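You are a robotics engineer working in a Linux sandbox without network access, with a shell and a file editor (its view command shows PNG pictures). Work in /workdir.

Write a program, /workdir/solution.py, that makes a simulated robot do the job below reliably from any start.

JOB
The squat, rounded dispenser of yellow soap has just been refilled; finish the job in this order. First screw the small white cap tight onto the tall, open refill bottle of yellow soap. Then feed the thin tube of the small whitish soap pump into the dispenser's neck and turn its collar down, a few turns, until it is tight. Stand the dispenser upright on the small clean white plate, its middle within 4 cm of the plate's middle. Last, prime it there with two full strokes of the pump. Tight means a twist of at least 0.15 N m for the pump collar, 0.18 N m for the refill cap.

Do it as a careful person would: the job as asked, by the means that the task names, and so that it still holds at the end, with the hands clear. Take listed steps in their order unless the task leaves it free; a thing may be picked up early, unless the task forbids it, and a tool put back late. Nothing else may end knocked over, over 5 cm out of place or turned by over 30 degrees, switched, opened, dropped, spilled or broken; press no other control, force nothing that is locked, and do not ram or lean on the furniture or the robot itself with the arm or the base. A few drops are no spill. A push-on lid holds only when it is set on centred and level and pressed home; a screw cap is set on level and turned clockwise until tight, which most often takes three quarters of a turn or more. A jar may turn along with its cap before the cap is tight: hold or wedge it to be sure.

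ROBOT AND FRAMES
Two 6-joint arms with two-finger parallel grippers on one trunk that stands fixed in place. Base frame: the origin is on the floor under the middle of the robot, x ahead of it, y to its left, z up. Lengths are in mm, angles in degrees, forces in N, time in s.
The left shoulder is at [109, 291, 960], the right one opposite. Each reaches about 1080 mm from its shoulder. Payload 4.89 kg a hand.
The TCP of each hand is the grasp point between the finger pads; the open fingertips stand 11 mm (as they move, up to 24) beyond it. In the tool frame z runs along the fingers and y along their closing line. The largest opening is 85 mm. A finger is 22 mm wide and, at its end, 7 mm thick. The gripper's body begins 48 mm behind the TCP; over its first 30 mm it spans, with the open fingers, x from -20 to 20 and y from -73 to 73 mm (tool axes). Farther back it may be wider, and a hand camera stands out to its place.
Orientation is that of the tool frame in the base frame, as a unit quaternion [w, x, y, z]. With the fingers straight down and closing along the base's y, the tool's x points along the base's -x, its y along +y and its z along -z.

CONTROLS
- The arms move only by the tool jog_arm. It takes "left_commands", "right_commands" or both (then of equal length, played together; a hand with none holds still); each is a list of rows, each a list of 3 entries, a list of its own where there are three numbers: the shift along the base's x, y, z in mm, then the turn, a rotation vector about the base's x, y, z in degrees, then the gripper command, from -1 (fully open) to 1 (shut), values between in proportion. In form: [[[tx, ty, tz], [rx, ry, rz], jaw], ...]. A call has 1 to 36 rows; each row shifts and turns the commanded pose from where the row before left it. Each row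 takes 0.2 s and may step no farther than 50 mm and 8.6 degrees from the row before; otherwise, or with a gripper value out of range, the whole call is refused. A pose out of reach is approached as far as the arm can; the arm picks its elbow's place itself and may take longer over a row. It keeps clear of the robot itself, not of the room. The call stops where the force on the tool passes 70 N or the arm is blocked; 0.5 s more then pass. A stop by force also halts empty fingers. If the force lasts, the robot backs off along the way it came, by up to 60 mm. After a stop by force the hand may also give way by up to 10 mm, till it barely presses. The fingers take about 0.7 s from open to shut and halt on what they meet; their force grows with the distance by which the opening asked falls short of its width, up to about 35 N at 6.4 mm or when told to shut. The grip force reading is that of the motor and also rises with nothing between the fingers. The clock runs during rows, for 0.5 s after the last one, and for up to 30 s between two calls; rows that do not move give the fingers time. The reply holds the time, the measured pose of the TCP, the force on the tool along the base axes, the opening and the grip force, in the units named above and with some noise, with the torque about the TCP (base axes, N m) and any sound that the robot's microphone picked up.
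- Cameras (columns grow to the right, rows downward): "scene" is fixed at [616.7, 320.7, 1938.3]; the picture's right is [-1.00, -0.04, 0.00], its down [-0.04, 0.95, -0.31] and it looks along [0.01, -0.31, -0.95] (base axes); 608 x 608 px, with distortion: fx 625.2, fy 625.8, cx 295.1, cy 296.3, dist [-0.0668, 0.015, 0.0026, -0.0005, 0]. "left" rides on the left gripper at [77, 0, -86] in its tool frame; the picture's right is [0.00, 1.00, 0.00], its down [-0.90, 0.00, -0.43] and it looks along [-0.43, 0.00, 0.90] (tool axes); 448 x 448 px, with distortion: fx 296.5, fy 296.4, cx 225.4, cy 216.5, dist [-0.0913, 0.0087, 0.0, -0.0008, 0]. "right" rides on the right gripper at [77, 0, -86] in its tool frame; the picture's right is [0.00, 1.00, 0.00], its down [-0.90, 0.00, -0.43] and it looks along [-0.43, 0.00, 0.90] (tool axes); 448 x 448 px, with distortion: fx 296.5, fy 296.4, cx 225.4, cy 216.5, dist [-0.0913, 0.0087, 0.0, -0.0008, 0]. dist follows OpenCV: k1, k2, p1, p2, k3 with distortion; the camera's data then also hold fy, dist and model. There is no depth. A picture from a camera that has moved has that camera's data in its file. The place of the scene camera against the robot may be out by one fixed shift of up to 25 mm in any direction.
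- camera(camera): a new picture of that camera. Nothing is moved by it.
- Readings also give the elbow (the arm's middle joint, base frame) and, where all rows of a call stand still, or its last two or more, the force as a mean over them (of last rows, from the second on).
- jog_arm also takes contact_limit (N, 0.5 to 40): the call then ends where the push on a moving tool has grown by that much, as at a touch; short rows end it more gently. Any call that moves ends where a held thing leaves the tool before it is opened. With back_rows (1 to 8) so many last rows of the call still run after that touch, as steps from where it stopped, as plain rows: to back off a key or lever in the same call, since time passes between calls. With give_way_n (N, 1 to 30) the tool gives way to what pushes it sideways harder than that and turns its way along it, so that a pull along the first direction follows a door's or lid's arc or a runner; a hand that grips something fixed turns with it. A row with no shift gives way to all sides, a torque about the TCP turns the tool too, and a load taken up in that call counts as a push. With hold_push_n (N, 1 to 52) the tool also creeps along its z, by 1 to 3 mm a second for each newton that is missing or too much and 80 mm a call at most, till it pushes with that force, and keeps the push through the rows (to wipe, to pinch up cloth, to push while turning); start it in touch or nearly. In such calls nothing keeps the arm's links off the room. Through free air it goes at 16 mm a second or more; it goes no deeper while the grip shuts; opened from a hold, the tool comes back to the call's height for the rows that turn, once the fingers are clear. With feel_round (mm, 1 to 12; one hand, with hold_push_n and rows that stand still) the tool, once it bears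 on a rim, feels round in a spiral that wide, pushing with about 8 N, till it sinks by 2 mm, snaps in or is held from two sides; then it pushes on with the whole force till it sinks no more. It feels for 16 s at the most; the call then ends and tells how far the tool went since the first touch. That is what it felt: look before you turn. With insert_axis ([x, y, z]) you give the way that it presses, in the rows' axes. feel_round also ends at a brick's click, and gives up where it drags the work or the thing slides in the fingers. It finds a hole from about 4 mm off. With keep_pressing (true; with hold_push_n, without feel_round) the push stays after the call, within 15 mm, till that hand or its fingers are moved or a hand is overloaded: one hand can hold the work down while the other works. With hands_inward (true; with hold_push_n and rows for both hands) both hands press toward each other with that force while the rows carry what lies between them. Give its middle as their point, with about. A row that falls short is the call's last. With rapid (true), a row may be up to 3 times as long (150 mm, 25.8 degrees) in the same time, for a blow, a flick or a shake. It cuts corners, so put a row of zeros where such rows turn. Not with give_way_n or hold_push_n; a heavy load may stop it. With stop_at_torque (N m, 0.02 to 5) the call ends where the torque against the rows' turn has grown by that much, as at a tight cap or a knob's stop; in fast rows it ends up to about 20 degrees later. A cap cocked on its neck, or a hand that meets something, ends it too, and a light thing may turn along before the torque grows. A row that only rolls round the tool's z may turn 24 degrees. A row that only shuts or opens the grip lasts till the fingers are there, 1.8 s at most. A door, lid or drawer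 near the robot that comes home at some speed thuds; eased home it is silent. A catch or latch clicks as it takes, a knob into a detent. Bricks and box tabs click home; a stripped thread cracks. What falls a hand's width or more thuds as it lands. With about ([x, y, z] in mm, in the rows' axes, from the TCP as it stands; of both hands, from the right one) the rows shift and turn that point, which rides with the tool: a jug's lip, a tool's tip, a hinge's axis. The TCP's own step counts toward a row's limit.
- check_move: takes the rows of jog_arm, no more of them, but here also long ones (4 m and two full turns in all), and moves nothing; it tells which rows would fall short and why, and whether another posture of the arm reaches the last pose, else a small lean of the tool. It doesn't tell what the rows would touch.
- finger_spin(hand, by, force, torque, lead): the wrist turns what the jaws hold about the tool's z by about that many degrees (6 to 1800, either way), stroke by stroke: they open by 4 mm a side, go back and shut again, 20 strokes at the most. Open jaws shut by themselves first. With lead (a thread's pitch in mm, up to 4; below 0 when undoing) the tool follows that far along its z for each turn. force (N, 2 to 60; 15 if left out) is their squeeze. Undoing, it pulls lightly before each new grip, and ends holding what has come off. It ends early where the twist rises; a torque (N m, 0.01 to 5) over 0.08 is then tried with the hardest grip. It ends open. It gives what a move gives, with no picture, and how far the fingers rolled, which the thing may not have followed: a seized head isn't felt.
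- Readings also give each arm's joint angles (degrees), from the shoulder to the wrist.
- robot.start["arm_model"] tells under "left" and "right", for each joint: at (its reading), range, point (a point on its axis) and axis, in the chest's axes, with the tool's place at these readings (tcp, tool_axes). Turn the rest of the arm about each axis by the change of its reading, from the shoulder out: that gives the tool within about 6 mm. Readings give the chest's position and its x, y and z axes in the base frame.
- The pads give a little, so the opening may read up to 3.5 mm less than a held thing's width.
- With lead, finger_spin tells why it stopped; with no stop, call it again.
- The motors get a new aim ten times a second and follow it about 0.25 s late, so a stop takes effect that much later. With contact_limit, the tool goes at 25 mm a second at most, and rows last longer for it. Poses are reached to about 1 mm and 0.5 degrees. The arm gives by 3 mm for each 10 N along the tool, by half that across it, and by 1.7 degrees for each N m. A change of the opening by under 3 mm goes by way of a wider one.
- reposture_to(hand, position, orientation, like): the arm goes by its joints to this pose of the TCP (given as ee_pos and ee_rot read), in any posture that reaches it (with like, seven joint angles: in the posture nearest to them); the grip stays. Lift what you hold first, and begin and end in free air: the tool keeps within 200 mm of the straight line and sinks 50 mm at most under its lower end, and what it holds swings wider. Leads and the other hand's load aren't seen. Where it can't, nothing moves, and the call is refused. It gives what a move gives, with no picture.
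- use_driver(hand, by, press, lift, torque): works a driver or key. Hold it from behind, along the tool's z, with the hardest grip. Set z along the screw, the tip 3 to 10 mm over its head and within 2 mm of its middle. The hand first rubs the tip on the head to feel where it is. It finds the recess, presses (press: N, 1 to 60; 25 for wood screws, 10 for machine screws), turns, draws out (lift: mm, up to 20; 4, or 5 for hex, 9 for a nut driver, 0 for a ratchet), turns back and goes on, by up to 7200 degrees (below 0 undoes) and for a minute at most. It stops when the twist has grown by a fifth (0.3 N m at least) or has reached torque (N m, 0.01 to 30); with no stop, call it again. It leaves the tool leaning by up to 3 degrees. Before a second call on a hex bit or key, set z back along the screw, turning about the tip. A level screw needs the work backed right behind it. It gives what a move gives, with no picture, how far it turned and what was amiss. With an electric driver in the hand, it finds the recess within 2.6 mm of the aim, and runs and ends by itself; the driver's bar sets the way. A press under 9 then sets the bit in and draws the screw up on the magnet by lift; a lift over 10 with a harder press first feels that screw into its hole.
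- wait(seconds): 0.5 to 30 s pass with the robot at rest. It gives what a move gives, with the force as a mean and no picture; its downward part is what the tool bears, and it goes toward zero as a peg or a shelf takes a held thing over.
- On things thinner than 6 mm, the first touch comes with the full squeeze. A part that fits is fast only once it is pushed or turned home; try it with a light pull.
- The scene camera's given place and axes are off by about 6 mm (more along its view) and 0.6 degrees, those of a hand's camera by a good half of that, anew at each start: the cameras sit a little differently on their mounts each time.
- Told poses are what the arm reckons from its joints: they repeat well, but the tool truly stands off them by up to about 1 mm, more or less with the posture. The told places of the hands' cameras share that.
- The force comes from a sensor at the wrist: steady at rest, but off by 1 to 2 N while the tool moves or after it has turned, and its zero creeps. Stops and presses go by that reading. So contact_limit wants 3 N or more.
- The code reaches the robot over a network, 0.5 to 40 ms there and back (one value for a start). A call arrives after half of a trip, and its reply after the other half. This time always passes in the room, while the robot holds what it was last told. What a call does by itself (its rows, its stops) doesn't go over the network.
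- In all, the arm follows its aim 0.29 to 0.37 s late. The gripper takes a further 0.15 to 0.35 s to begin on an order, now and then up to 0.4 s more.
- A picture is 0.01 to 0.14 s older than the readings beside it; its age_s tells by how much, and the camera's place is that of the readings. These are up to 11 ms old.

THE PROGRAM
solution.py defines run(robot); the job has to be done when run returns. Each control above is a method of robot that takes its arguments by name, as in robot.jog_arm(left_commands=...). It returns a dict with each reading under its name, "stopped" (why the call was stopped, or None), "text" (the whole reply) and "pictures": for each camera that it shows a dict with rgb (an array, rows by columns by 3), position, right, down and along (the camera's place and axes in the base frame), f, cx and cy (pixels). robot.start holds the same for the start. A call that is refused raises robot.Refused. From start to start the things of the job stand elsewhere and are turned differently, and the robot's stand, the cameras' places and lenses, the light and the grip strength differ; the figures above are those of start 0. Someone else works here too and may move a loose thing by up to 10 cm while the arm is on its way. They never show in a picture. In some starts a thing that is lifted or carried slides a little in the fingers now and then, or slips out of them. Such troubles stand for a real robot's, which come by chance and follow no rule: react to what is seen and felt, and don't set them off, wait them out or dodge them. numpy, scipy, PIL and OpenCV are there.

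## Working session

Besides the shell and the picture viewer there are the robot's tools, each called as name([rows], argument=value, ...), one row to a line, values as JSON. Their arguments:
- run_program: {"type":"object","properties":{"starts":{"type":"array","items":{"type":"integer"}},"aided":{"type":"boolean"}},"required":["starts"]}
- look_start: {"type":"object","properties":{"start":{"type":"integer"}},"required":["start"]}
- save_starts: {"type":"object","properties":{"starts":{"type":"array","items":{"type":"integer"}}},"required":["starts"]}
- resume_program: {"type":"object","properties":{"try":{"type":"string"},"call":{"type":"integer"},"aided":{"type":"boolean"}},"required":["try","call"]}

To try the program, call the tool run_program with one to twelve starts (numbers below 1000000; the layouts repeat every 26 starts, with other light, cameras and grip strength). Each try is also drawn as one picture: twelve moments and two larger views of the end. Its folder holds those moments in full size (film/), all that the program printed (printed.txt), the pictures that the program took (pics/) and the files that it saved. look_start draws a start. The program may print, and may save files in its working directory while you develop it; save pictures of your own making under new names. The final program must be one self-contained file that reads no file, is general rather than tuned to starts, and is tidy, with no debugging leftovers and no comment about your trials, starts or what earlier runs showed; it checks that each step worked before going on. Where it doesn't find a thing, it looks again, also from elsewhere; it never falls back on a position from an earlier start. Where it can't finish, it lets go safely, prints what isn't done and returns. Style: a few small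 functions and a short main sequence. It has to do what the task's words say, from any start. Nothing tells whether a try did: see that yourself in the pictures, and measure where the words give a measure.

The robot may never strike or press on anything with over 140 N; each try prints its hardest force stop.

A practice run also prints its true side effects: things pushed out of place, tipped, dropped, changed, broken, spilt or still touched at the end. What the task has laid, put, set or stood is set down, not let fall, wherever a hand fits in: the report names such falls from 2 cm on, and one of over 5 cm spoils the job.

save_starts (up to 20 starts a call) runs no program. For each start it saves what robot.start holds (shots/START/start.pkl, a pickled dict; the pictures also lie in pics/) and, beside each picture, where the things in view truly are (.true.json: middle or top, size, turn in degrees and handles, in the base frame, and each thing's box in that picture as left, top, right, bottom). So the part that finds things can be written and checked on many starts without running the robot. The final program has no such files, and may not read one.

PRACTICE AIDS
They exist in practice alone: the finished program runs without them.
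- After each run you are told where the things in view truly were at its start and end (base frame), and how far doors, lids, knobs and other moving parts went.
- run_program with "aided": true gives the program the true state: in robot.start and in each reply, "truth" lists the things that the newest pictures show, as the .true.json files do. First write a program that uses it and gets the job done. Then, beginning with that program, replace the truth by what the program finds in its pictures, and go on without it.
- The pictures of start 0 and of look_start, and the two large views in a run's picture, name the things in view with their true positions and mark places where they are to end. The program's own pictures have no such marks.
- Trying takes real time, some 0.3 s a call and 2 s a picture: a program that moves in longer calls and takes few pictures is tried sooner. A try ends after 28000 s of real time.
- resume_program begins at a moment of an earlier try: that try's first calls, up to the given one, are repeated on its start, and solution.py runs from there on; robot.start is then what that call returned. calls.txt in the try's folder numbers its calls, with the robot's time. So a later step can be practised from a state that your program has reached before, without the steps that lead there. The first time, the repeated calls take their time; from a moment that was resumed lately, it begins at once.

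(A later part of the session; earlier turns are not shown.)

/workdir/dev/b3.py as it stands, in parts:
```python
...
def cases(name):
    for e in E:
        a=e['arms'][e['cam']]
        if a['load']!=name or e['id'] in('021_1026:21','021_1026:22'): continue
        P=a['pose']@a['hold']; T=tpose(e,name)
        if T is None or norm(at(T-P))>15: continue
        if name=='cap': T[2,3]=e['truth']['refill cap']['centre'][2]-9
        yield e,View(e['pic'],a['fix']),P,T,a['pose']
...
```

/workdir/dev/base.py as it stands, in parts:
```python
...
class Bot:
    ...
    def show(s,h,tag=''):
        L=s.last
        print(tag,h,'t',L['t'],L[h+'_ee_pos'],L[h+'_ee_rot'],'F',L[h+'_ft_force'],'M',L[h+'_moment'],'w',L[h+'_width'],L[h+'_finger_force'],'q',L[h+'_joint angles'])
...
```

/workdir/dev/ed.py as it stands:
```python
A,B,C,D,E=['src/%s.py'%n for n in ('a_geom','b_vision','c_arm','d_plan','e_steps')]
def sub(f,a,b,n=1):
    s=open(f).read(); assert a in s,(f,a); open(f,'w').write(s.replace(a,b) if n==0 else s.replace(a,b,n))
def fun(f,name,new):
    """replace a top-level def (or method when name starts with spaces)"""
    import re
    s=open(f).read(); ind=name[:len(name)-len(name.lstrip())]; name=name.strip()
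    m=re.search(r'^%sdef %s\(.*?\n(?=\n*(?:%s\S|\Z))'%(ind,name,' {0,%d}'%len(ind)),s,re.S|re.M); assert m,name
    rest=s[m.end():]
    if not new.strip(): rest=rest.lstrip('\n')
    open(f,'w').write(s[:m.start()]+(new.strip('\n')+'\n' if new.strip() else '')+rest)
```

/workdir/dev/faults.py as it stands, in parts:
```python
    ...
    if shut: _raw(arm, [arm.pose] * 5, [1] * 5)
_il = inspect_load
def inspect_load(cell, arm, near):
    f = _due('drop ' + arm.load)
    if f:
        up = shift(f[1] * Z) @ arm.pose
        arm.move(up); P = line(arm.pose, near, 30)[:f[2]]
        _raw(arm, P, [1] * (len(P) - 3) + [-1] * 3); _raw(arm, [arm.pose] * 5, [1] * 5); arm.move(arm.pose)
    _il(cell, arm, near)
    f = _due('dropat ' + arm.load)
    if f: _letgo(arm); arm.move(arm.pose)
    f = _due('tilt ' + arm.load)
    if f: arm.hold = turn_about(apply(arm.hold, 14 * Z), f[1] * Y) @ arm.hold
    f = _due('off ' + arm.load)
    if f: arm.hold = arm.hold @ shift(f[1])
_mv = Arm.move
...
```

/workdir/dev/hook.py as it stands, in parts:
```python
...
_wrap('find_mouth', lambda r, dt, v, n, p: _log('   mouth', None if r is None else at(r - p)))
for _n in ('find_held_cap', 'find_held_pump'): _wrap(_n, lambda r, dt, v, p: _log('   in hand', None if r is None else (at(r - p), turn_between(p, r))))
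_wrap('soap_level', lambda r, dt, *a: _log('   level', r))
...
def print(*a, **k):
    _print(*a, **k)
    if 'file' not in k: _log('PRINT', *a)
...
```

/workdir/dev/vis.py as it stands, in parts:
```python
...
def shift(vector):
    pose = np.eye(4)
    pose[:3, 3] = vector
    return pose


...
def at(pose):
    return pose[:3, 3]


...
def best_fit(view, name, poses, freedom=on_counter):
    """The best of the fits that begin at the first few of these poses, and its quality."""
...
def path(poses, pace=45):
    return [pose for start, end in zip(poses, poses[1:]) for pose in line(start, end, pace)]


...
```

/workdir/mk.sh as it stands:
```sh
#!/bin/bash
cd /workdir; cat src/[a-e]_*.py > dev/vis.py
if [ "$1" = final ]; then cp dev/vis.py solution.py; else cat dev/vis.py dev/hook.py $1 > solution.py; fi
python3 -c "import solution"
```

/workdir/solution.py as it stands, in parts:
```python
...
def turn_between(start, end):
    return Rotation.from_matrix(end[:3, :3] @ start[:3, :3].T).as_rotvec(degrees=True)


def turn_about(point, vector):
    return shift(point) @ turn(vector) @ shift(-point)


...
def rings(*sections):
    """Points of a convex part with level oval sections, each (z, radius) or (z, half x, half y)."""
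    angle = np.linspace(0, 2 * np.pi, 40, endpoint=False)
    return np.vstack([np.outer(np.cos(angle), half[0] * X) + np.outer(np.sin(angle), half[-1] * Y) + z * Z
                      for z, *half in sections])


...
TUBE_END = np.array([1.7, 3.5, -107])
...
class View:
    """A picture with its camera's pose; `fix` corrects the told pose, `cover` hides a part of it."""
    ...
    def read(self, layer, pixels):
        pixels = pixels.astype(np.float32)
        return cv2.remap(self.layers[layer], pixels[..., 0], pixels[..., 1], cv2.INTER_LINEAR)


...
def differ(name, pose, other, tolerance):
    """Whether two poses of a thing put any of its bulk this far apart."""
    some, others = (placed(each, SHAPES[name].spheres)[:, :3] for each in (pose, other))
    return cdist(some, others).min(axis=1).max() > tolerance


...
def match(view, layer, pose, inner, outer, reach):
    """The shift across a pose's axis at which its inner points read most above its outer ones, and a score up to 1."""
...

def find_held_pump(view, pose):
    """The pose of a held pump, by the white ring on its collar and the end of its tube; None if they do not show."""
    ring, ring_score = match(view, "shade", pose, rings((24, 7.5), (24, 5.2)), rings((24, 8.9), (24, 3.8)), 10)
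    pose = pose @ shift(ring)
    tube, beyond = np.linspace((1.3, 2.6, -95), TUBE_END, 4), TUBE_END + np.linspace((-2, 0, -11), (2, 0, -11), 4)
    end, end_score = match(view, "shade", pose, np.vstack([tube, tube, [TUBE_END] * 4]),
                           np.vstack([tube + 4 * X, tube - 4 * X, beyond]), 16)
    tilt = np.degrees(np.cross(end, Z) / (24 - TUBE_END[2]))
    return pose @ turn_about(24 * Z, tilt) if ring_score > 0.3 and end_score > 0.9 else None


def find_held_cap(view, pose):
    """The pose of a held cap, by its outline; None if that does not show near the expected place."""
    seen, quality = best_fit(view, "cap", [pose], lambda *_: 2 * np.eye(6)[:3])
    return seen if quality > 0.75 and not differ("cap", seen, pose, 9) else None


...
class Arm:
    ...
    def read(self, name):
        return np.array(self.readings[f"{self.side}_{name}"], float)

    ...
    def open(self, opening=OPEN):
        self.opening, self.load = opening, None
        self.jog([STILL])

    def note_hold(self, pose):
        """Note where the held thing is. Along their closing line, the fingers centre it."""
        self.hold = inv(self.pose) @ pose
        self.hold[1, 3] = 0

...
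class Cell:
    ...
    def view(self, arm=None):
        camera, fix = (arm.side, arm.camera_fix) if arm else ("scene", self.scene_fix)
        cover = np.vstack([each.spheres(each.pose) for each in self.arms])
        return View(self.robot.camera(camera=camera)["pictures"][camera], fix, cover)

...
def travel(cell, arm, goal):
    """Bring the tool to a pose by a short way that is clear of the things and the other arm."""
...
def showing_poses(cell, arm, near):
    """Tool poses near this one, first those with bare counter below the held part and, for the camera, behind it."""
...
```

```bash
cd /workdir && cat > dev/b8.py <<'E'
import sys; sys.path.insert(0,'dev')
from b3 import *
rng=np.random.default_rng(0); R=[]
for e,v,P,T,tool in cases('cap'):
    if norm(at(P-T)[:2])>6: print(e['id'],at(P-T)); continue
    for size in (0,4):
        an=rng.uniform(0,7); G=shift(size*tool[:3,:3]@[np.cos(an),0,np.sin(an)])@P
        p,q=best_fit(v,"cap",[G],lambda *_:2*np.eye(6)[:3])
        R.append((size,q,norm(at(p-T)[:2]),norm(at(G-T)[:2]),norm(at(p-G))))
A=np.array(R)
for size in (0,4):
  for lo,hi in ((0,.5),(.5,.6),(.6,.7),(.7,.75),(.75,.8),(.8,1.1)):
    S=A[(A[:,0]==size)&(A[:,1]>=lo)&(A[:,1]<hi)&(A[:,4]<9)]
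    if len(S): print(size,lo,hi,len(S),'err',np.percentile(S[:,2],(50,90,100)),'prior',np.percentile(S[:,3],(50,90,100)))
E
python3 dev/b8.py
```

```text
0 0 0.5 2 err [3.4 4.4 4.6] prior [0.9 1.4 1.5]
0 0.5 0.6 5 err [2.5 5.7 6.4] prior [1.2 1.7 1.8]
0 0.6 0.7 4 err [2.2 6.3 7.7] prior [1.2 2.2 2.4]
0 0.7 0.75 3 err [1.7 2.8 3.1] prior [0.9 1.2 1.2]
0 0.75 0.8 2 err [1.8 2.1 2.1] prior [0.3 0.3 0.4]
0 0.8 1.1 55 err [1.6 2.6 3.8] prior [0.8 1.6 4.8]
4 0 0.5 2 err [3.8 4.5 4.7] prior [4.7 5.3 5.4]
4 0.5 0.6 5 err [4.  6.4 7.6] prior [4.  5.2 5.2]
4 0.6 0.7 2 err [1.6 1.9 1.9] prior [3.5 4.3 4.5]
4 0.7 0.75 2 err [1.4 1.9 2. ] prior [3.5 4.8 5.1]
4 0.75 0.8 1 err [2.2 2.2 2.2] prior [3.4 3.4 3.4]
4 0.8 1.1 56 err [1.6 2.6 3.8] prior [2.9 4.6 8.7]
```

```bash
cd /workdir && python3 - <<'E'
import sys; sys.path.insert(0,'dev')
from ed import *
fun(B,'find_held_pump','''def find_held_pump(view, pose):
    """The pose of a held pump, by the white ring on its collar and the end of its tube, and how well they show."""
    ring, ring_score = match(view, "shade", pose, rings((24, 7.5), (24, 5.2)), rings((24, 8.9), (24, 3.8)), 10)
    pose = pose @ shift(ring)
    tube = np.linspace((0.8, 1.6, -82), TUBE_END, 8)
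    end, end_score = match(view, "shade", pose, np.vstack([tube, tube, TUBE_END + rings((0, 0))]),
                           np.vstack([tube + 3.3 * X, tube - 3.3 * X, TUBE_END + rings((0, 3.5))]), 16)
    tilt = np.degrees(np.cross(end, Z) / (24 - TUBE_END[2]))
    return pose @ turn_about(24 * Z, tilt), end_score if ring_score > 0.3 else 0
''')
fun(B,'find_held_cap','''def find_held_cap(view, pose):
    """The pose of a held cap, by its outline, and how well that shows near the expected place."""
    seen, quality = best_fit(view, "cap", [pose], lambda *_: 2 * np.eye(6)[:3])
    return seen, quality if quality > 0.7 and not differ("cap", seen, pose, 9) else 0
''')
fun(E,'inspect_load','''def inspect_load(cell, arm, near):
    """Hold a cap or pump near a tool pose and see how it lies in the fingers. Faint sightings count if two agree."""
    finder, faint = find_held_cap if arm.load == "cap" else find_held_pump, []
    for pose in showing_poses(cell, arm, near)[:6:2]:
        travel(cell, arm, pose)
        seen, quality = finder(View(cell.view(arm).picture, arm.camera_fix), arm.pose @ arm.hold)
        if quality < 0.5:
            continue
        if quality > 0.8 or not all(differ(arm.load, seen, arm.pose @ hold, 4) for hold in faint):
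            arm.note_hold(seen)
            return
        faint.append(inv(arm.pose) @ seen)
''')
s=open('dev/hook.py').read()
s=s.replace("None if r is None else (at(r - p), turn_between(p, r))))","'q%.2f' % r[1], (at(r[0] - p), turn_between(p, r[0]))))")
open('dev/hook.py','w').write(s)
E
./mk.sh; grep -n -A14 "^def inspect_load" solution.py; cat dev/faults.py dev/x3.py | head -80
```

```text
935:def inspect_load(cell, arm, near):
936-    """Hold a cap or pump near a tool pose and see how it lies in the fingers. Faint sightings count if two agree."""
937-    finder, faint = find_held_cap if arm.load == "cap" else find_held_pump, []
938-    for pose in showing_poses(cell, arm, near)[:6:2]:
939-        travel(cell, arm, pose)
940-        seen, quality = finder(View(cell.view(arm).picture, arm.camera_fix), arm.pose @ arm.hold)
941-        if quality < 0.5:
942-            continue
943-        if quality > 0.8 or not all(differ(arm.load, seen, arm.pose @ hold, 4) for hold in faint):
944-            arm.note_hold(seen)
945-            return
946-        faint.append(inv(arm.pose) @ seen)
947-
948-
949-# ---------------------------------------------------------------- handling

# ---- fault injection (practice only)
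_F = []
def _due(k):
    if _F and _F[0][0] == k: f = _F.pop(0); _log('FAULT', f); return f
def _raw(arm, poses, jaws):
    poses = [arm.pose] + poses
    rows = [[list(map(float, at(b) - at(a))), list(map(float, turn_between(a, b))), j] for a, b, j in zip(poses, poses[1:], jaws)]
    arm.readings.update(arm.robot.jog_arm(**{arm.side + '_commands': rows}))
def _letgo(arm, shut=True):
    _raw(arm, [arm.pose] * 4, [1 - 2 * (arm.opening + 20) / OPEN] * 4)
    if shut: _raw(arm, [arm.pose] * 5, [1] * 5)
_il = inspect_load
def inspect_load(cell, arm, near):
    f = _due('drop ' + arm.load)
    if f:
        up = shift(f[1] * Z) @ arm.pose
        arm.move(up); P = line(arm.pose, near, 30)[:f[2]]
        _raw(arm, P, [1] * (len(P) - 3) + [-1] * 3); _raw(arm, [arm.pose] * 5, [1] * 5); arm.move(arm.pose)
    _il(cell, arm, near)
    f = _due('dropat ' + arm.load)
    if f: _letgo(arm); arm.move(arm.pose)
    f = _due('tilt ' + arm.load)
    if f: arm.hold = turn_about(apply(arm.hold, 14 * Z), f[1] * Y) @ arm.hold
    f = _due('off ' + arm.load)
    if f: arm.hold = arm.hold @ shift(f[1])
_mv = Arm.move
def _move(arm, *w, **k):
    if k.get('pace') == 4.5:
        f = _due('slipin ' + arm.load)
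        if f:
            _mv(arm, shift(f[1]) @ w[-1], pace=5, contact_limit=4); _letgo(arm, False); _raw(arm, line(arm.pose, arm.pose @ shift(-60 * Z), 15), [-.5] * 9); _raw(arm, [arm.pose] * 5, [1] * 5); _mv(arm, arm.pose)
    return _mv(arm, *w, **k)
Arm.move = _move
_w = watch
def watch(cell):
    for arm in cell.arms:
        if arm.load == 'dispenser' and 'follow' in [f.name for f in _tb.extract_stack()]:
            f = _due('rim')
            if f and f[1]: _raw(arm, [arm.pose] * 4, [1 - 2 * 54 / OPEN] * 4); _raw(arm, [arm.pose] * 5, [1] * 5)
    _w(cell)
_at = attempt
def attempt(c, s, tries=9): return _at(c, s, tries)
_r0 = _run
def _run(robot):
    _F.extend(_PLAN.get(int(_true('dispenser')[1]), [])); _r0(robot)

_mr = make_room
def make_room(cell, planner, vessel, *a):
    f = _due('move %s %s' % (planner.__name__[5:8], vessel))
    if f: cell.things[f[1]] = shift((*f[2], 0)) @ cell.things[f[1]]
    return _mr(cell, planner, vessel, *a)
_w2 = watch
def watch(cell):
    if 'follow' in [f.name for f in _tb.extract_stack()]:
        f = _due('leg')
        if f and f[1]: cell.things['plate'] = shift((0, f[1], 0)) @ cell.things['plate']
    elif _due('blind'): return
    _w2(cell)
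_PLAN = {186: [('move eit bottle', 'bottle', (-30, 70)), ('move eit bottle', 'cap', (-40, -70)), ('blind',), ('move eit dispenser', 'dispenser', (20, -60)), ('blind',), ('move eit dispenser', 'pump', (-50, 40)), ('blind',), ('blind',),
               ('move car dispenser', 'plate', (-30, -50)), ('blind',), ('leg', 0), ('leg', 0), ('leg', 0), ('leg', 40)],
         177: [('dropat cap',), ('tilt pump', 5.5), ('tilt pump', -11), ('tilt pump', 0), ('slipin pump', (0, 0, 70)), ('rim', 1), ('rim', 0), ('rim', 1), ('rim', 0), ('rim', 0), ('rim', 1)],
         100: [('off cap', (6, 0, 0)), ('tilt pump', 12), ('tilt pump', 12), ('tilt pump', 12)]}
```

View /workdir/runs/025_start3005/film.png

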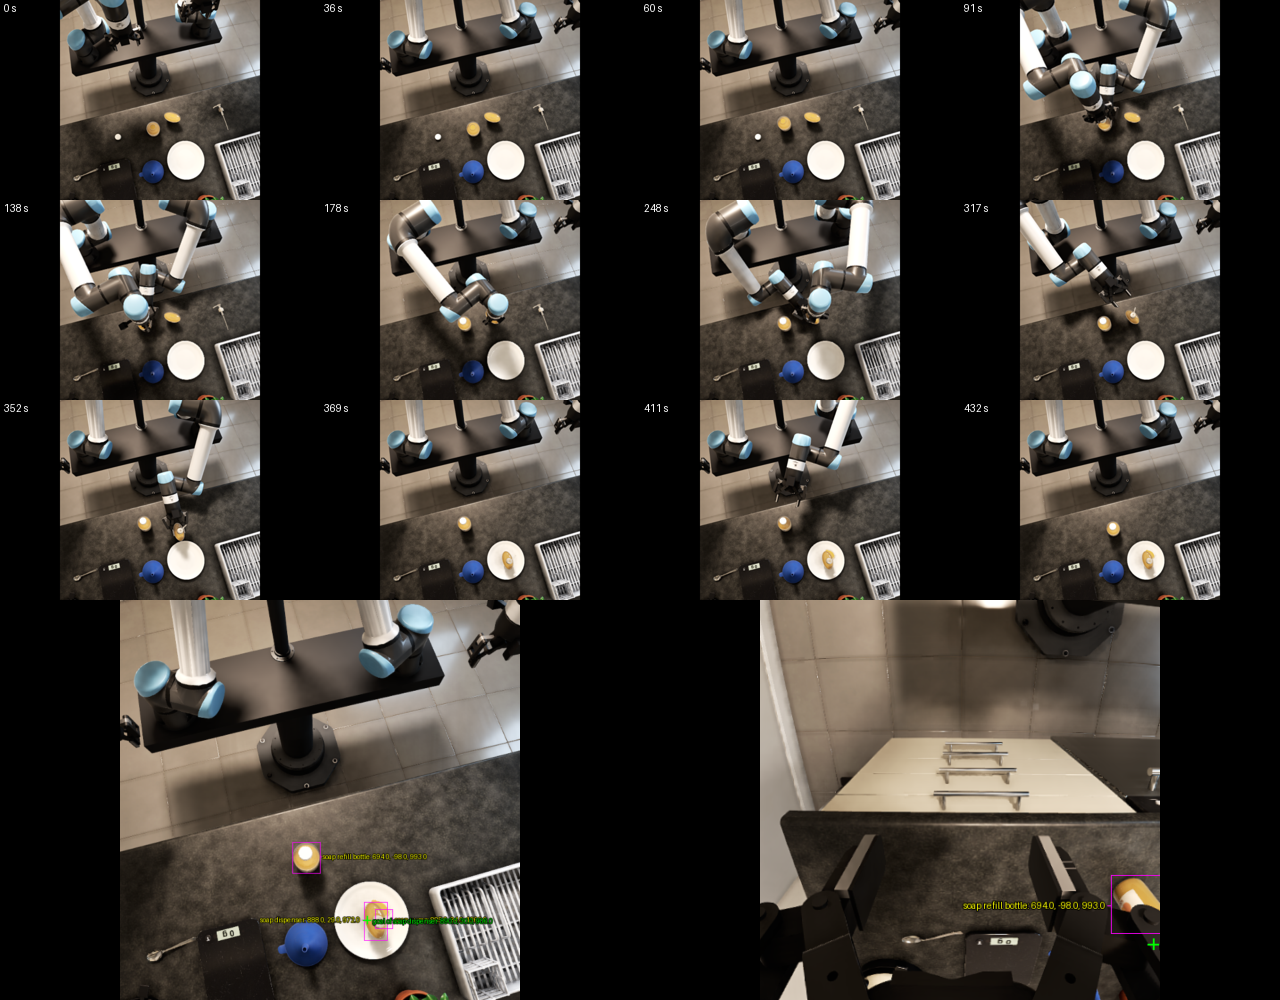

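run_program(starts=[3004,20,22,1039,2010,3012,3013,3014,3015,3016,3017,3018], aided=true)

```text
start 3004: the program ran to its end; ended at 399 s after 218 calls; force stops 0; side effects: none; picture: runs/027_start3004/film.png
truly, at the start (base frame, mm): soap refill bottle middle [708.0, -349.0, 993.0], turned 171.0 degrees; soap dispenser middle [653.0, 220.0, 965.0], turned 68.0 degrees; side plate top [880.0, 114.0, 906.0], turned -107.0 degrees; soap pump middle [653.0, 351.0, 912.0], slid to -0.0 (shut 0.0, open 11.0); refill cap middle [680.0, -250.0, 909.0], turned -90.0 degrees
truly, at the end (base frame, mm): soap refill bottle middle [710.0, -349.0, 993.0], turned 174.0 degrees; soap dispenser middle [879.0, 109.0, 972.0], turned 41.0 degrees; soap pump middle [878.0, 114.0, 1062.0], slid to -0.0 (shut 0.0, open 11.0); refill cap middle [710.0, -349.0, 1079.0], turned -89.0 degrees
truly, parts that move: soap pump slides from 0 (shut) to 11 (open) mm: -0 at the start, -0 to 11 on the way, -0 at the end; dishwasher program dial turns from 0 (shut) to 240 (open) degrees: 0 at the start, 0 to 0 on the way, 0 at the end; dishwasher power button slides from 0 (shut) to 2 (open) mm: -0 at the start, -0 to -0 on the way, -0 at the end; dishwasher start button slides from 0 (shut) to 2 (open) mm: -0 at the start, -0 to -0 on the way, -0 at the end; kitchen scale tare button slides from 0 (shut) to 2 (open) mm: -0 at the start, -0 to -0 on the way, -0 at the end; top right drawer unit drawer slides from 0 (shut) to 575 (open) mm: 0 at the start, 0 to 0 on the way, 0 at the end; kettle switch turns from 0 (shut) to 14 (open) degrees: 0 at the start, 0 to 0 on the way, 0 at the end; kettle lid turns from 0 (shut) to 82 (open) degrees: -0 at the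 start, -0 to -0 on the way, -0 at the end
stand_on_plate: the dispenser has slid down in the fingers
sim time 398.1

start 20: the program ran to its end; ended at 319 s after 170 calls; force stops 0; side effects: none; picture: runs/027_start20/film.png
truly, at the start (base frame, mm): soap refill bottle middle [740.0, -105.0, 993.0], turned 150.0 degrees; soap dispenser middle [638.0, 140.0, 965.0], turned 81.0 degrees; side plate top [858.0, 83.0, 906.0], turned -90.0 degrees; soap pump middle [703.0, 301.0, 912.0], slid to -0.0 (shut 0.0, open 11.0); refill cap middle [730.0, -300.0, 909.0], turned -90.0 degrees
truly, at the end (base frame, mm): soap refill bottle middle [738.0, -105.0, 993.0], turned 147.0 degrees; soap dispenser middle [858.0, 85.0, 972.0], turned -19.0 degrees; side plate top [858.0, 83.0, 906.0], turned -90.0 degrees; soap pump middle [863.0, 87.0, 1062.0], slid to -0.0 (shut 0.0, open 11.0)
truly, parts that move: soap pump slides from 0 (shut) to 11 (open) mm: -0 at the start, -0 to 11 on the way, -0 at the end; dishwasher program dial turns from 0 (shut) to 240 (open) degrees: 0 at the start, 0 to 0 on the way, 0 at the end; dishwasher power button slides from 0 (shut) to 2 (open) mm: -0 at the start, -0 to -0 on the way, -0 at the end; dishwasher start button slides from 0 (shut) to 2 (open) mm: -0 at the start, -0 to -0 on the way, -0 at the end; kitchen scale tare button slides from 0 (shut) to 2 (open) mm: -0 at the start, -0 to -0 on the way, -0 at the end; kettle switch turns from 0 (shut) to 14 (open) degrees: 0 at the start, 0 to 0 on the way, 0 at the end
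sim time 319.4

start 22: the program ran to its end; ended at 346 s after 181 calls; force stops 0; side effects: none; picture: runs/027_start22/film.png
truly, at the start (base frame, mm): soap refill bottle middle [738.0, -147.0, 993.0], turned -159.0 degrees; soap dispenser middle [572.0, 203.0, 965.0], turned 174.0 degrees; side plate top [886.0, 42.0, 906.0], turned -174.0 degrees; soap pump middle [653.0, 301.0, 912.0], slid to -0.0 (shut 0.0, open 11.0)
truly, at the end (base frame, mm): soap refill bottle middle [738.0, -146.0, 993.0], turned -164.0 degrees; soap dispenser middle [884.0, 41.0, 972.0], turned 180.0 degrees; side plate top [886.0, 42.0, 906.0], turned -174.0 degrees; soap pump middle [883.0, 46.0, 1062.0], slid to -0.0 (shut 0.0, open 11.0)
truly, parts that move: soap pump slides from 0 (shut) to 11 (open) mm: -0 at the start, -0 to 11 on the way, -0 at the end; dishwasher program dial turns from 0 (shut) to 240 (open) degrees: 0 at the start, 0 to 0 on the way, 0 at the end; dishwasher power button slides from 0 (shut) to 2 (open) mm: -0 at the start, -0 to -0 on the way, -0 at the end; dishwasher start button slides from 0 (shut) to 2 (open) mm: -0 at the start, -0 to -0 on the way, -0 at the end; kitchen scale tare button slides from 0 (shut) to 2 (open) mm: -0 at the start, -0 to -0 on the way, -0 at the end; kettle switch turns from 0 (shut) to 14 (open) degrees: 0 at the start, 0 to 0 on the way, 0 at the end
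sim time 346.1

start 1039: the program ran to its end; ended at 353 s after 195 calls; force stops 0; side effects: none; picture: runs/027_start1039/film.png
truly, at the start (base frame, mm): soap refill bottle middle [685.0, -11.0, 993.0], turned 66.0 degrees; soap dispenser middle [566.0, 255.0, 965.0], turned -1.0 degrees; side plate top [893.0, 56.0, 906.0], turned 88.0 degrees; soap pump middle [653.0, 301.0, 912.0], slid to -0.0 (shut 0.0, open 11.0); pump collar middle [735.0, 308.0, 914.0], turned -89.0 degrees; refill cap middle [680.0, -300.0, 909.0], turned -90.0 degrees
truly, at the end (base frame, mm): soap refill bottle middle [685.0, -11.0, 993.0], turned 66.0 degrees; soap dispenser middle [891.0, 55.0, 972.0], turned -19.0 degrees; side plate top [893.0, 56.0, 906.0], turned 88.0 degrees; soap pump middle [893.0, 60.0, 1062.0], slid to -0.0 (shut 0.0, open 11.0)
truly, parts that move: soap pump slides from 0 (shut) to 11 (open) mm: -0 at the start, -0 to 11 on the way, -0 at the end; dishwasher program dial turns from 0 (shut) to 240 (open) degrees: 0 at the start, 0 to 0 on the way, 0 at the end; dishwasher power button slides from 0 (shut) to 2 (open) mm: -0 at the start, -0 to -0 on the way, -0 at the end; dishwasher start button slides from 0 (shut) to 2 (open) mm: -0 at the start, -0 to -0 on the way, -0 at the end; kitchen scale tare button slides from 0 (shut) to 2 (open) mm: -0 at the start, -0 to -0 on the way, -0 at the end
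sim time 353.2

start 2010: the program ran to its end; ended at 339 s after 177 calls; force stops 0; side effects: none; picture: runs/027_start2010/film.png
truly, at the start (base frame, mm): soap refill bottle middle [563.0, 65.0, 993.0], turned -133.0 degrees; soap dispenser middle [632.0, -95.0, 965.0], turned 107.0 degrees; side plate top [840.0, 30.0, 906.0], turned -90.0 degrees; soap pump middle [603.0, 301.0, 912.0], slid to -0.0 (shut 0.0, open 11.0); pump collar middle [685.0, 308.0, 914.0], turned -89.0 degrees
truly, at the end (base frame, mm): soap refill bottle middle [563.0, 66.0, 993.0], turned -132.0 degrees; soap dispenser middle [840.0, 31.0, 972.0], turned 40.0 degrees; side plate top [840.0, 30.0, 906.0], turned -90.0 degrees; soap pump middle [841.0, 37.0, 1062.0], slid to -0.0 (shut 0.0, open 11.0); refill cap middle [563.0, 66.0, 1079.0], turned -159.0 degrees
truly, parts that move: soap pump slides from 0 (shut) to 11 (open) mm: -0 at the start, -0 to 11 on the way, -0 at the end; dishwasher program dial turns from 0 (shut) to 240 (open) degrees: 0 at the start, 0 to 0 on the way, 0 at the end; dishwasher power button slides from 0 (shut) to 2 (open) mm: -0 at the start, -0 to -0 on the way, -0 at the end; kitchen scale tare button slides from 0 (shut) to 2 (open) mm: -0 at the start, -0 to -0 on the way, -0 at the end; top right drawer unit drawer slides from 0 (shut) to 575 (open) mm: 0 at the start, 0 to 0 on the way, 0 at the end; kettle switch turns from 0 (shut) to 14 (open) degrees: 0 at the start, 0 to 0 on the way, 0 at the end
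sim time 339.3

start 3012: the program ran to its end; ended at 337 s after 183 calls; force stops 0; side effects: none; picture: runs/027_start3012/film.png
truly, at the start (base frame, mm): soap refill bottle middle [738.0, -147.0, 993.0], turned -159.0 degrees; soap dispenser middle [572.0, 203.0, 965.0], turned 174.0 degrees; side plate top [886.0, 42.0, 906.0], turned -174.0 degrees; soap pump middle [653.0, 301.0, 912.0], slid to -0.0 (shut 0.0, open 11.0)
truly, at the end (base frame, mm): soap refill bottle middle [737.0, -148.0, 993.0], turned -163.0 degrees; soap dispenser middle [884.0, 43.0, 972.0], turned 157.0 degrees; side plate top [886.0, 42.0, 906.0], turned -174.0 degrees; soap pump middle [887.0, 48.0, 1062.0], slid to -0.0 (shut 0.0, open 11.0)
truly, parts that move: soap pump slides from 0 (shut) to 11 (open) mm: -0 at the start, -0 to 11 on the way, -0 at the end; dishwasher program dial turns from 0 (shut) to 240 (open) degrees: 0 at the start, 0 to 0 on the way, 0 at the end; dishwasher power button slides from 0 (shut) to 2 (open) mm: -0 at the start, -0 to -0 on the way, -0 at the end; kitchen scale tare button slides from 0 (shut) to 2 (open) mm: -0 at the start, -0 to -0 on the way, -0 at the end; kettle switch turns from 0 (shut) to 14 (open) degrees: 0 at the start, 0 to 0 on the way, 0 at the end
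sim time 337.3

start 3013: the program ran to its end; ended at 355 s after 193 calls; force stops 0; side effects: none; picture: runs/027_start3013/film.png
truly, at the start (base frame, mm): soap refill bottle middle [761.0, -233.0, 993.0], turned -59.0 degrees; soap dispenser middle [736.0, -88.0, 965.0], turned -74.0 degrees; side plate top [890.0, -20.0, 906.0], turned -90.0 degrees; soap pump middle [653.0, 251.0, 912.0], slid to -0.0 (shut 0.0, open 11.0)
truly, at the end (base frame, mm): soap refill bottle middle [762.0, -235.0, 993.0], turned -62.0 degrees; soap dispenser middle [891.0, -20.0, 972.0], turned 160.0 degrees; soap pump middle [893.0, -15.0, 1062.0], slid to -0.0 (shut 0.0, open 11.0)
truly, parts that move: soap pump slides from 0 (shut) to 11 (open) mm: -0 at the start, -0 to 11 on the way, -0 at the end; dishwasher program dial turns from 0 (shut) to 240 (open) degrees: 0 at the start, 0 to 0 on the way, 0 at the end; dishwasher power button slides from 0 (shut) to 2 (open) mm: -0 at the start, -0 to -0 on the way, -0 at the end; kitchen scale tare button slides from 0 (shut) to 2 (open) mm: -0 at the start, -0 to -0 on the way, -0 at the end; dial turns from 0 (shut) to 355 (open) degrees: 0 at the start, 0 to 0 on the way, 0 at the end; kettle lid turns from 0 (shut) to 82 (open) degrees: -0 at the start, -0 to -0 on the way, -0 at the end; kettle switch turns from 0 (shut) to 14 (open) degrees: 0 at the start, 0 to 0 on the way, 0 at the end
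sim time 355.3

start 3014: the program ran to its end; ended at 364 s after 193 calls; force stops 0; side effects: none; picture: runs/027_start3014/film.png
truly, at the start (base frame, mm): soap refill bottle middle [636.0, -135.0, 993.0], turned 60.0 degrees; soap dispenser middle [614.0, 206.0, 965.0], turned 146.0 degrees; side plate top [877.0, 63.0, 906.0], turned -15.0 degrees; soap pump middle [653.0, 301.0, 912.0], slid to -0.0 (shut 0.0, open 11.0); pump collar middle [735.0, 308.0, 914.0], turned -89.0 degrees; dishwasher program dial middle [548.0, 292.0, 777.0], turned to 0.0 degrees (shut 0.0, open 240.0)
truly, at the end (base frame, mm): soap refill bottle middle [636.0, -135.0, 993.0], turned 59.0 degrees; soap dispenser middle [876.0, 62.0, 972.0], turned -177.0 degrees; side plate top [877.0, 63.0, 906.0], turned -15.0 degrees; soap pump middle [876.0, 68.0, 1062.0], slid to -0.0 (shut 0.0, open 11.0); refill cap middle [636.0, -135.0, 1079.0], turned -171.0 degrees
truly, parts that move: soap pump slides from 0 (shut) to 11 (open) mm: -0 at the start, -0 to 11 on the way, -0 at the end; dishwasher program dial turns from 0 (shut) to 240 (open) degrees: 0 at the start, 0 to 0 on the way, 0 at the end; dishwasher power button slides from 0 (shut) to 2 (open) mm: -0 at the start, -0 to -0 on the way, -0 at the end; dishwasher start button slides from 0 (shut) to 2 (open) mm: -0 at the start, -0 to -0 on the way, -0 at the end; kitchen scale tare button slides from 0 (shut) to 2 (open) mm: -0 at the start, -0 to -0 on the way, -0 at the end; kettle switch turns from 0 (shut) to 14 (open) degrees: 0 at the start, 0 to 0 on the way, 0 at the end; top right drawer unit drawer slides from 0 (shut) to 575 (open) mm: 0 at the start, 0 to 0 on the way,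 0 at the end
sim time 363.8

start 3015: the program ran to its end; ended at 382 s after 192 calls; force stops 0; side effects: none; picture: runs/027_start3015/film.png
truly, at the start (base frame, mm): soap refill bottle middle [685.0, -11.0, 993.0], turned 66.0 degrees; soap dispenser middle [566.0, 255.0, 965.0], turned -1.0 degrees; side plate top [893.0, 56.0, 906.0], turned 88.0 degrees; soap pump middle [653.0, 301.0, 912.0], slid to -0.0 (shut 0.0, open 11.0); pump collar middle [735.0, 308.0, 914.0], turned -89.0 degrees; dishwasher program dial middle [548.0, 292.0, 777.0], turned to 0.0 degrees (shut 0.0, open 240.0)
truly, at the end (base frame, mm): soap refill bottle middle [686.0, -12.0, 993.0], turned 66.0 degrees; soap dispenser middle [892.0, 56.0, 972.0], turned -20.0 degrees; side plate top [893.0, 56.0, 906.0], turned 88.0 degrees; soap pump middle [894.0, 61.0, 1062.0], slid to -0.0 (shut 0.0, open 11.0)
truly, parts that move: soap pump slides from 0 (shut) to 11 (open) mm: -0 at the start, -0 to 11 on the way, -0 at the end; dishwasher program dial turns from 0 (shut) to 240 (open) degrees: 0 at the start, 0 to 0 on the way, 0 at the end; dishwasher power button slides from 0 (shut) to 2 (open) mm: -0 at the start, -0 to -0 on the way, -0 at the end; dishwasher start button slides from 0 (shut) to 2 (open) mm: -0 at the start, -0 to -0 on the way, -0 at the end; kitchen scale tare button slides from 0 (shut) to 2 (open) mm: -0 at the start, -0 to -0 on the way, -0 at the end
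sim time 382.1

start 3016: the program ran to its end; ended at 354 s after 186 calls; force stops 0; side effects: none; picture: runs/027_start3016/film.png
truly, at the start (base frame, mm): soap refill bottle middle [658.0, 108.0, 993.0], turned -138.0 degrees; soap dispenser middle [708.0, 256.0, 965.0], turned 139.0 degrees; side plate top [940.0, 80.0, 906.0], turned -90.0 degrees; soap pump middle [703.0, 351.0, 912.0], slid to -0.0 (shut 0.0, open 11.0)
truly, at the end (base frame, mm): soap refill bottle middle [658.0, 107.0, 993.0], turned -138.0 degrees; soap dispenser middle [939.0, 80.0, 972.0], turned 40.0 degrees; side plate top [940.0, 80.0, 906.0], turned -90.0 degrees; soap pump middle [937.0, 85.0, 1062.0], slid to -0.0 (shut 0.0, open 11.0)
truly, parts that move: soap pump slides from 0 (shut) to 11 (open) mm: -0 at the start, -0 to 11 on the way, -0 at the end; dishwasher program dial turns from 0 (shut) to 240 (open) degrees: 0 at the start, 0 to 0 on the way, 0 at the end; dishwasher power button slides from 0 (shut) to 2 (open) mm: -0 at the start, -0 to -0 on the way, -0 at the end; kitchen scale tare button slides from 0 (shut) to 2 (open) mm: -0 at the start, -0 to -0 on the way, -0 at the end; kettle switch turns from 0 (shut) to 14 (open) degrees: 0 at the start, 0 to 0 on the way, 0 at the end
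sim time 354.2

start 3017: the program ran to its end; ended at 361 s after 185 calls; force stops 0; side effects: none; picture: runs/027_start3017/film.png
truly, at the start (base frame, mm): soap refill bottle middle [709.0, -61.0, 993.0], turned 40.0 degrees; soap dispenser middle [716.0, 92.0, 965.0], turned -39.0 degrees; side plate top [927.0, 40.0, 906.0], turned -177.0 degrees; soap pump middle [703.0, 301.0, 912.0], slid to -0.0 (shut 0.0, open 11.0)
truly, at the end (base frame, mm): soap refill bottle middle [710.0, -60.0, 993.0], turned 41.0 degrees; soap dispenser middle [925.0, 41.0, 972.0], turned -39.0 degrees; side plate top [927.0, 40.0, 906.0], turned -177.0 degrees; soap pump middle [926.0, 46.0, 1062.0], slid to -0.0 (shut 0.0, open 11.0)
truly, parts that move: soap pump slides from 0 (shut) to 11 (open) mm: -0 at the start, -0 to 11 on the way, -0 at the end; dishwasher program dial turns from 0 (shut) to 240 (open) degrees: 0 at the start, 0 to 0 on the way, 0 at the end; dishwasher power button slides from 0 (shut) to 2 (open) mm: -0 at the start, -0 to -0 on the way, -0 at the end; dishwasher start button slides from 0 (shut) to 2 (open) mm: -0 at the start, -0 to -0 on the way, -0 at the end; kitchen scale tare button slides from 0 (shut) to 2 (open) mm: -0 at the start, -0 to -0 on the way, -0 at the end; kettle switch turns from 0 (shut) to 14 (open) degrees: 0 at the start, 0 to 0 on the way, 0 at the end; top right drawer unit drawer slides from 0 (shut) to 575 (open) mm: 0 at the start, 0 to 0 on the way, 0 at the end
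sim time 361.4

start 3018: the program ran to its end; ended at 395 s after 222 calls; force stops 0; side effects: none; picture: runs/027_start3018/film.png
truly, at the start (base frame, mm): soap refill bottle middle [687.0, -54.0, 993.0], turned 71.0 degrees; soap dispenser middle [602.0, 101.0, 965.0], turned -178.0 degrees; side plate top [890.0, 80.0, 906.0], turned -90.0 degrees; soap pump middle [653.0, 351.0, 912.0], slid to -0.0 (shut 0.0, open 11.0); refill cap middle [680.0, -250.0, 909.0], turned -90.0 degrees
truly, at the end (base frame, mm): soap refill bottle middle [686.0, -56.0, 993.0], turned 70.0 degrees; soap dispenser middle [889.0, 79.0, 972.0], turned 179.0 degrees; side plate top [890.0, 80.0, 906.0], turned -90.0 degrees; soap pump middle [888.0, 84.0, 1062.0], slid to -0.0 (shut 0.0, open 11.0)
truly, parts that move: soap pump slides from 0 (shut) to 11 (open) mm: -0 at the start, -0 to 11 on the way, -0 at the end; dishwasher program dial turns from 0 (shut) to 240 (open) degrees: 0 at the start, 0 to 0 on the way, 0 at the end; dishwasher power button slides from 0 (shut) to 2 (open) mm: -0 at the start, -0 to -0 on the way, -0 at the end; dishwasher start button slides from 0 (shut) to 2 (open) mm: -0 at the start, -0 to -0 on the way, -0 at the end; kitchen scale tare button slides from 0 (shut) to 2 (open) mm: -0 at the start, -0 to -0 on the way, -0 at the end; kettle switch turns from 0 (shut) to 14 (open) degrees: 0 at the start, 0 to 0 on the way, 0 at the end; top right drawer unit drawer slides from 0 (shut) to 575 (open) mm: 0 at the start, 0 to 0 on the way, 0 at the end; dial turns from 0 (shut) to 355 (open) degrees: 0 at the start, 0 to 0 on the way, 0 at the end
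fit_pump: the pump does not go over the neck
sim time 395.2
```

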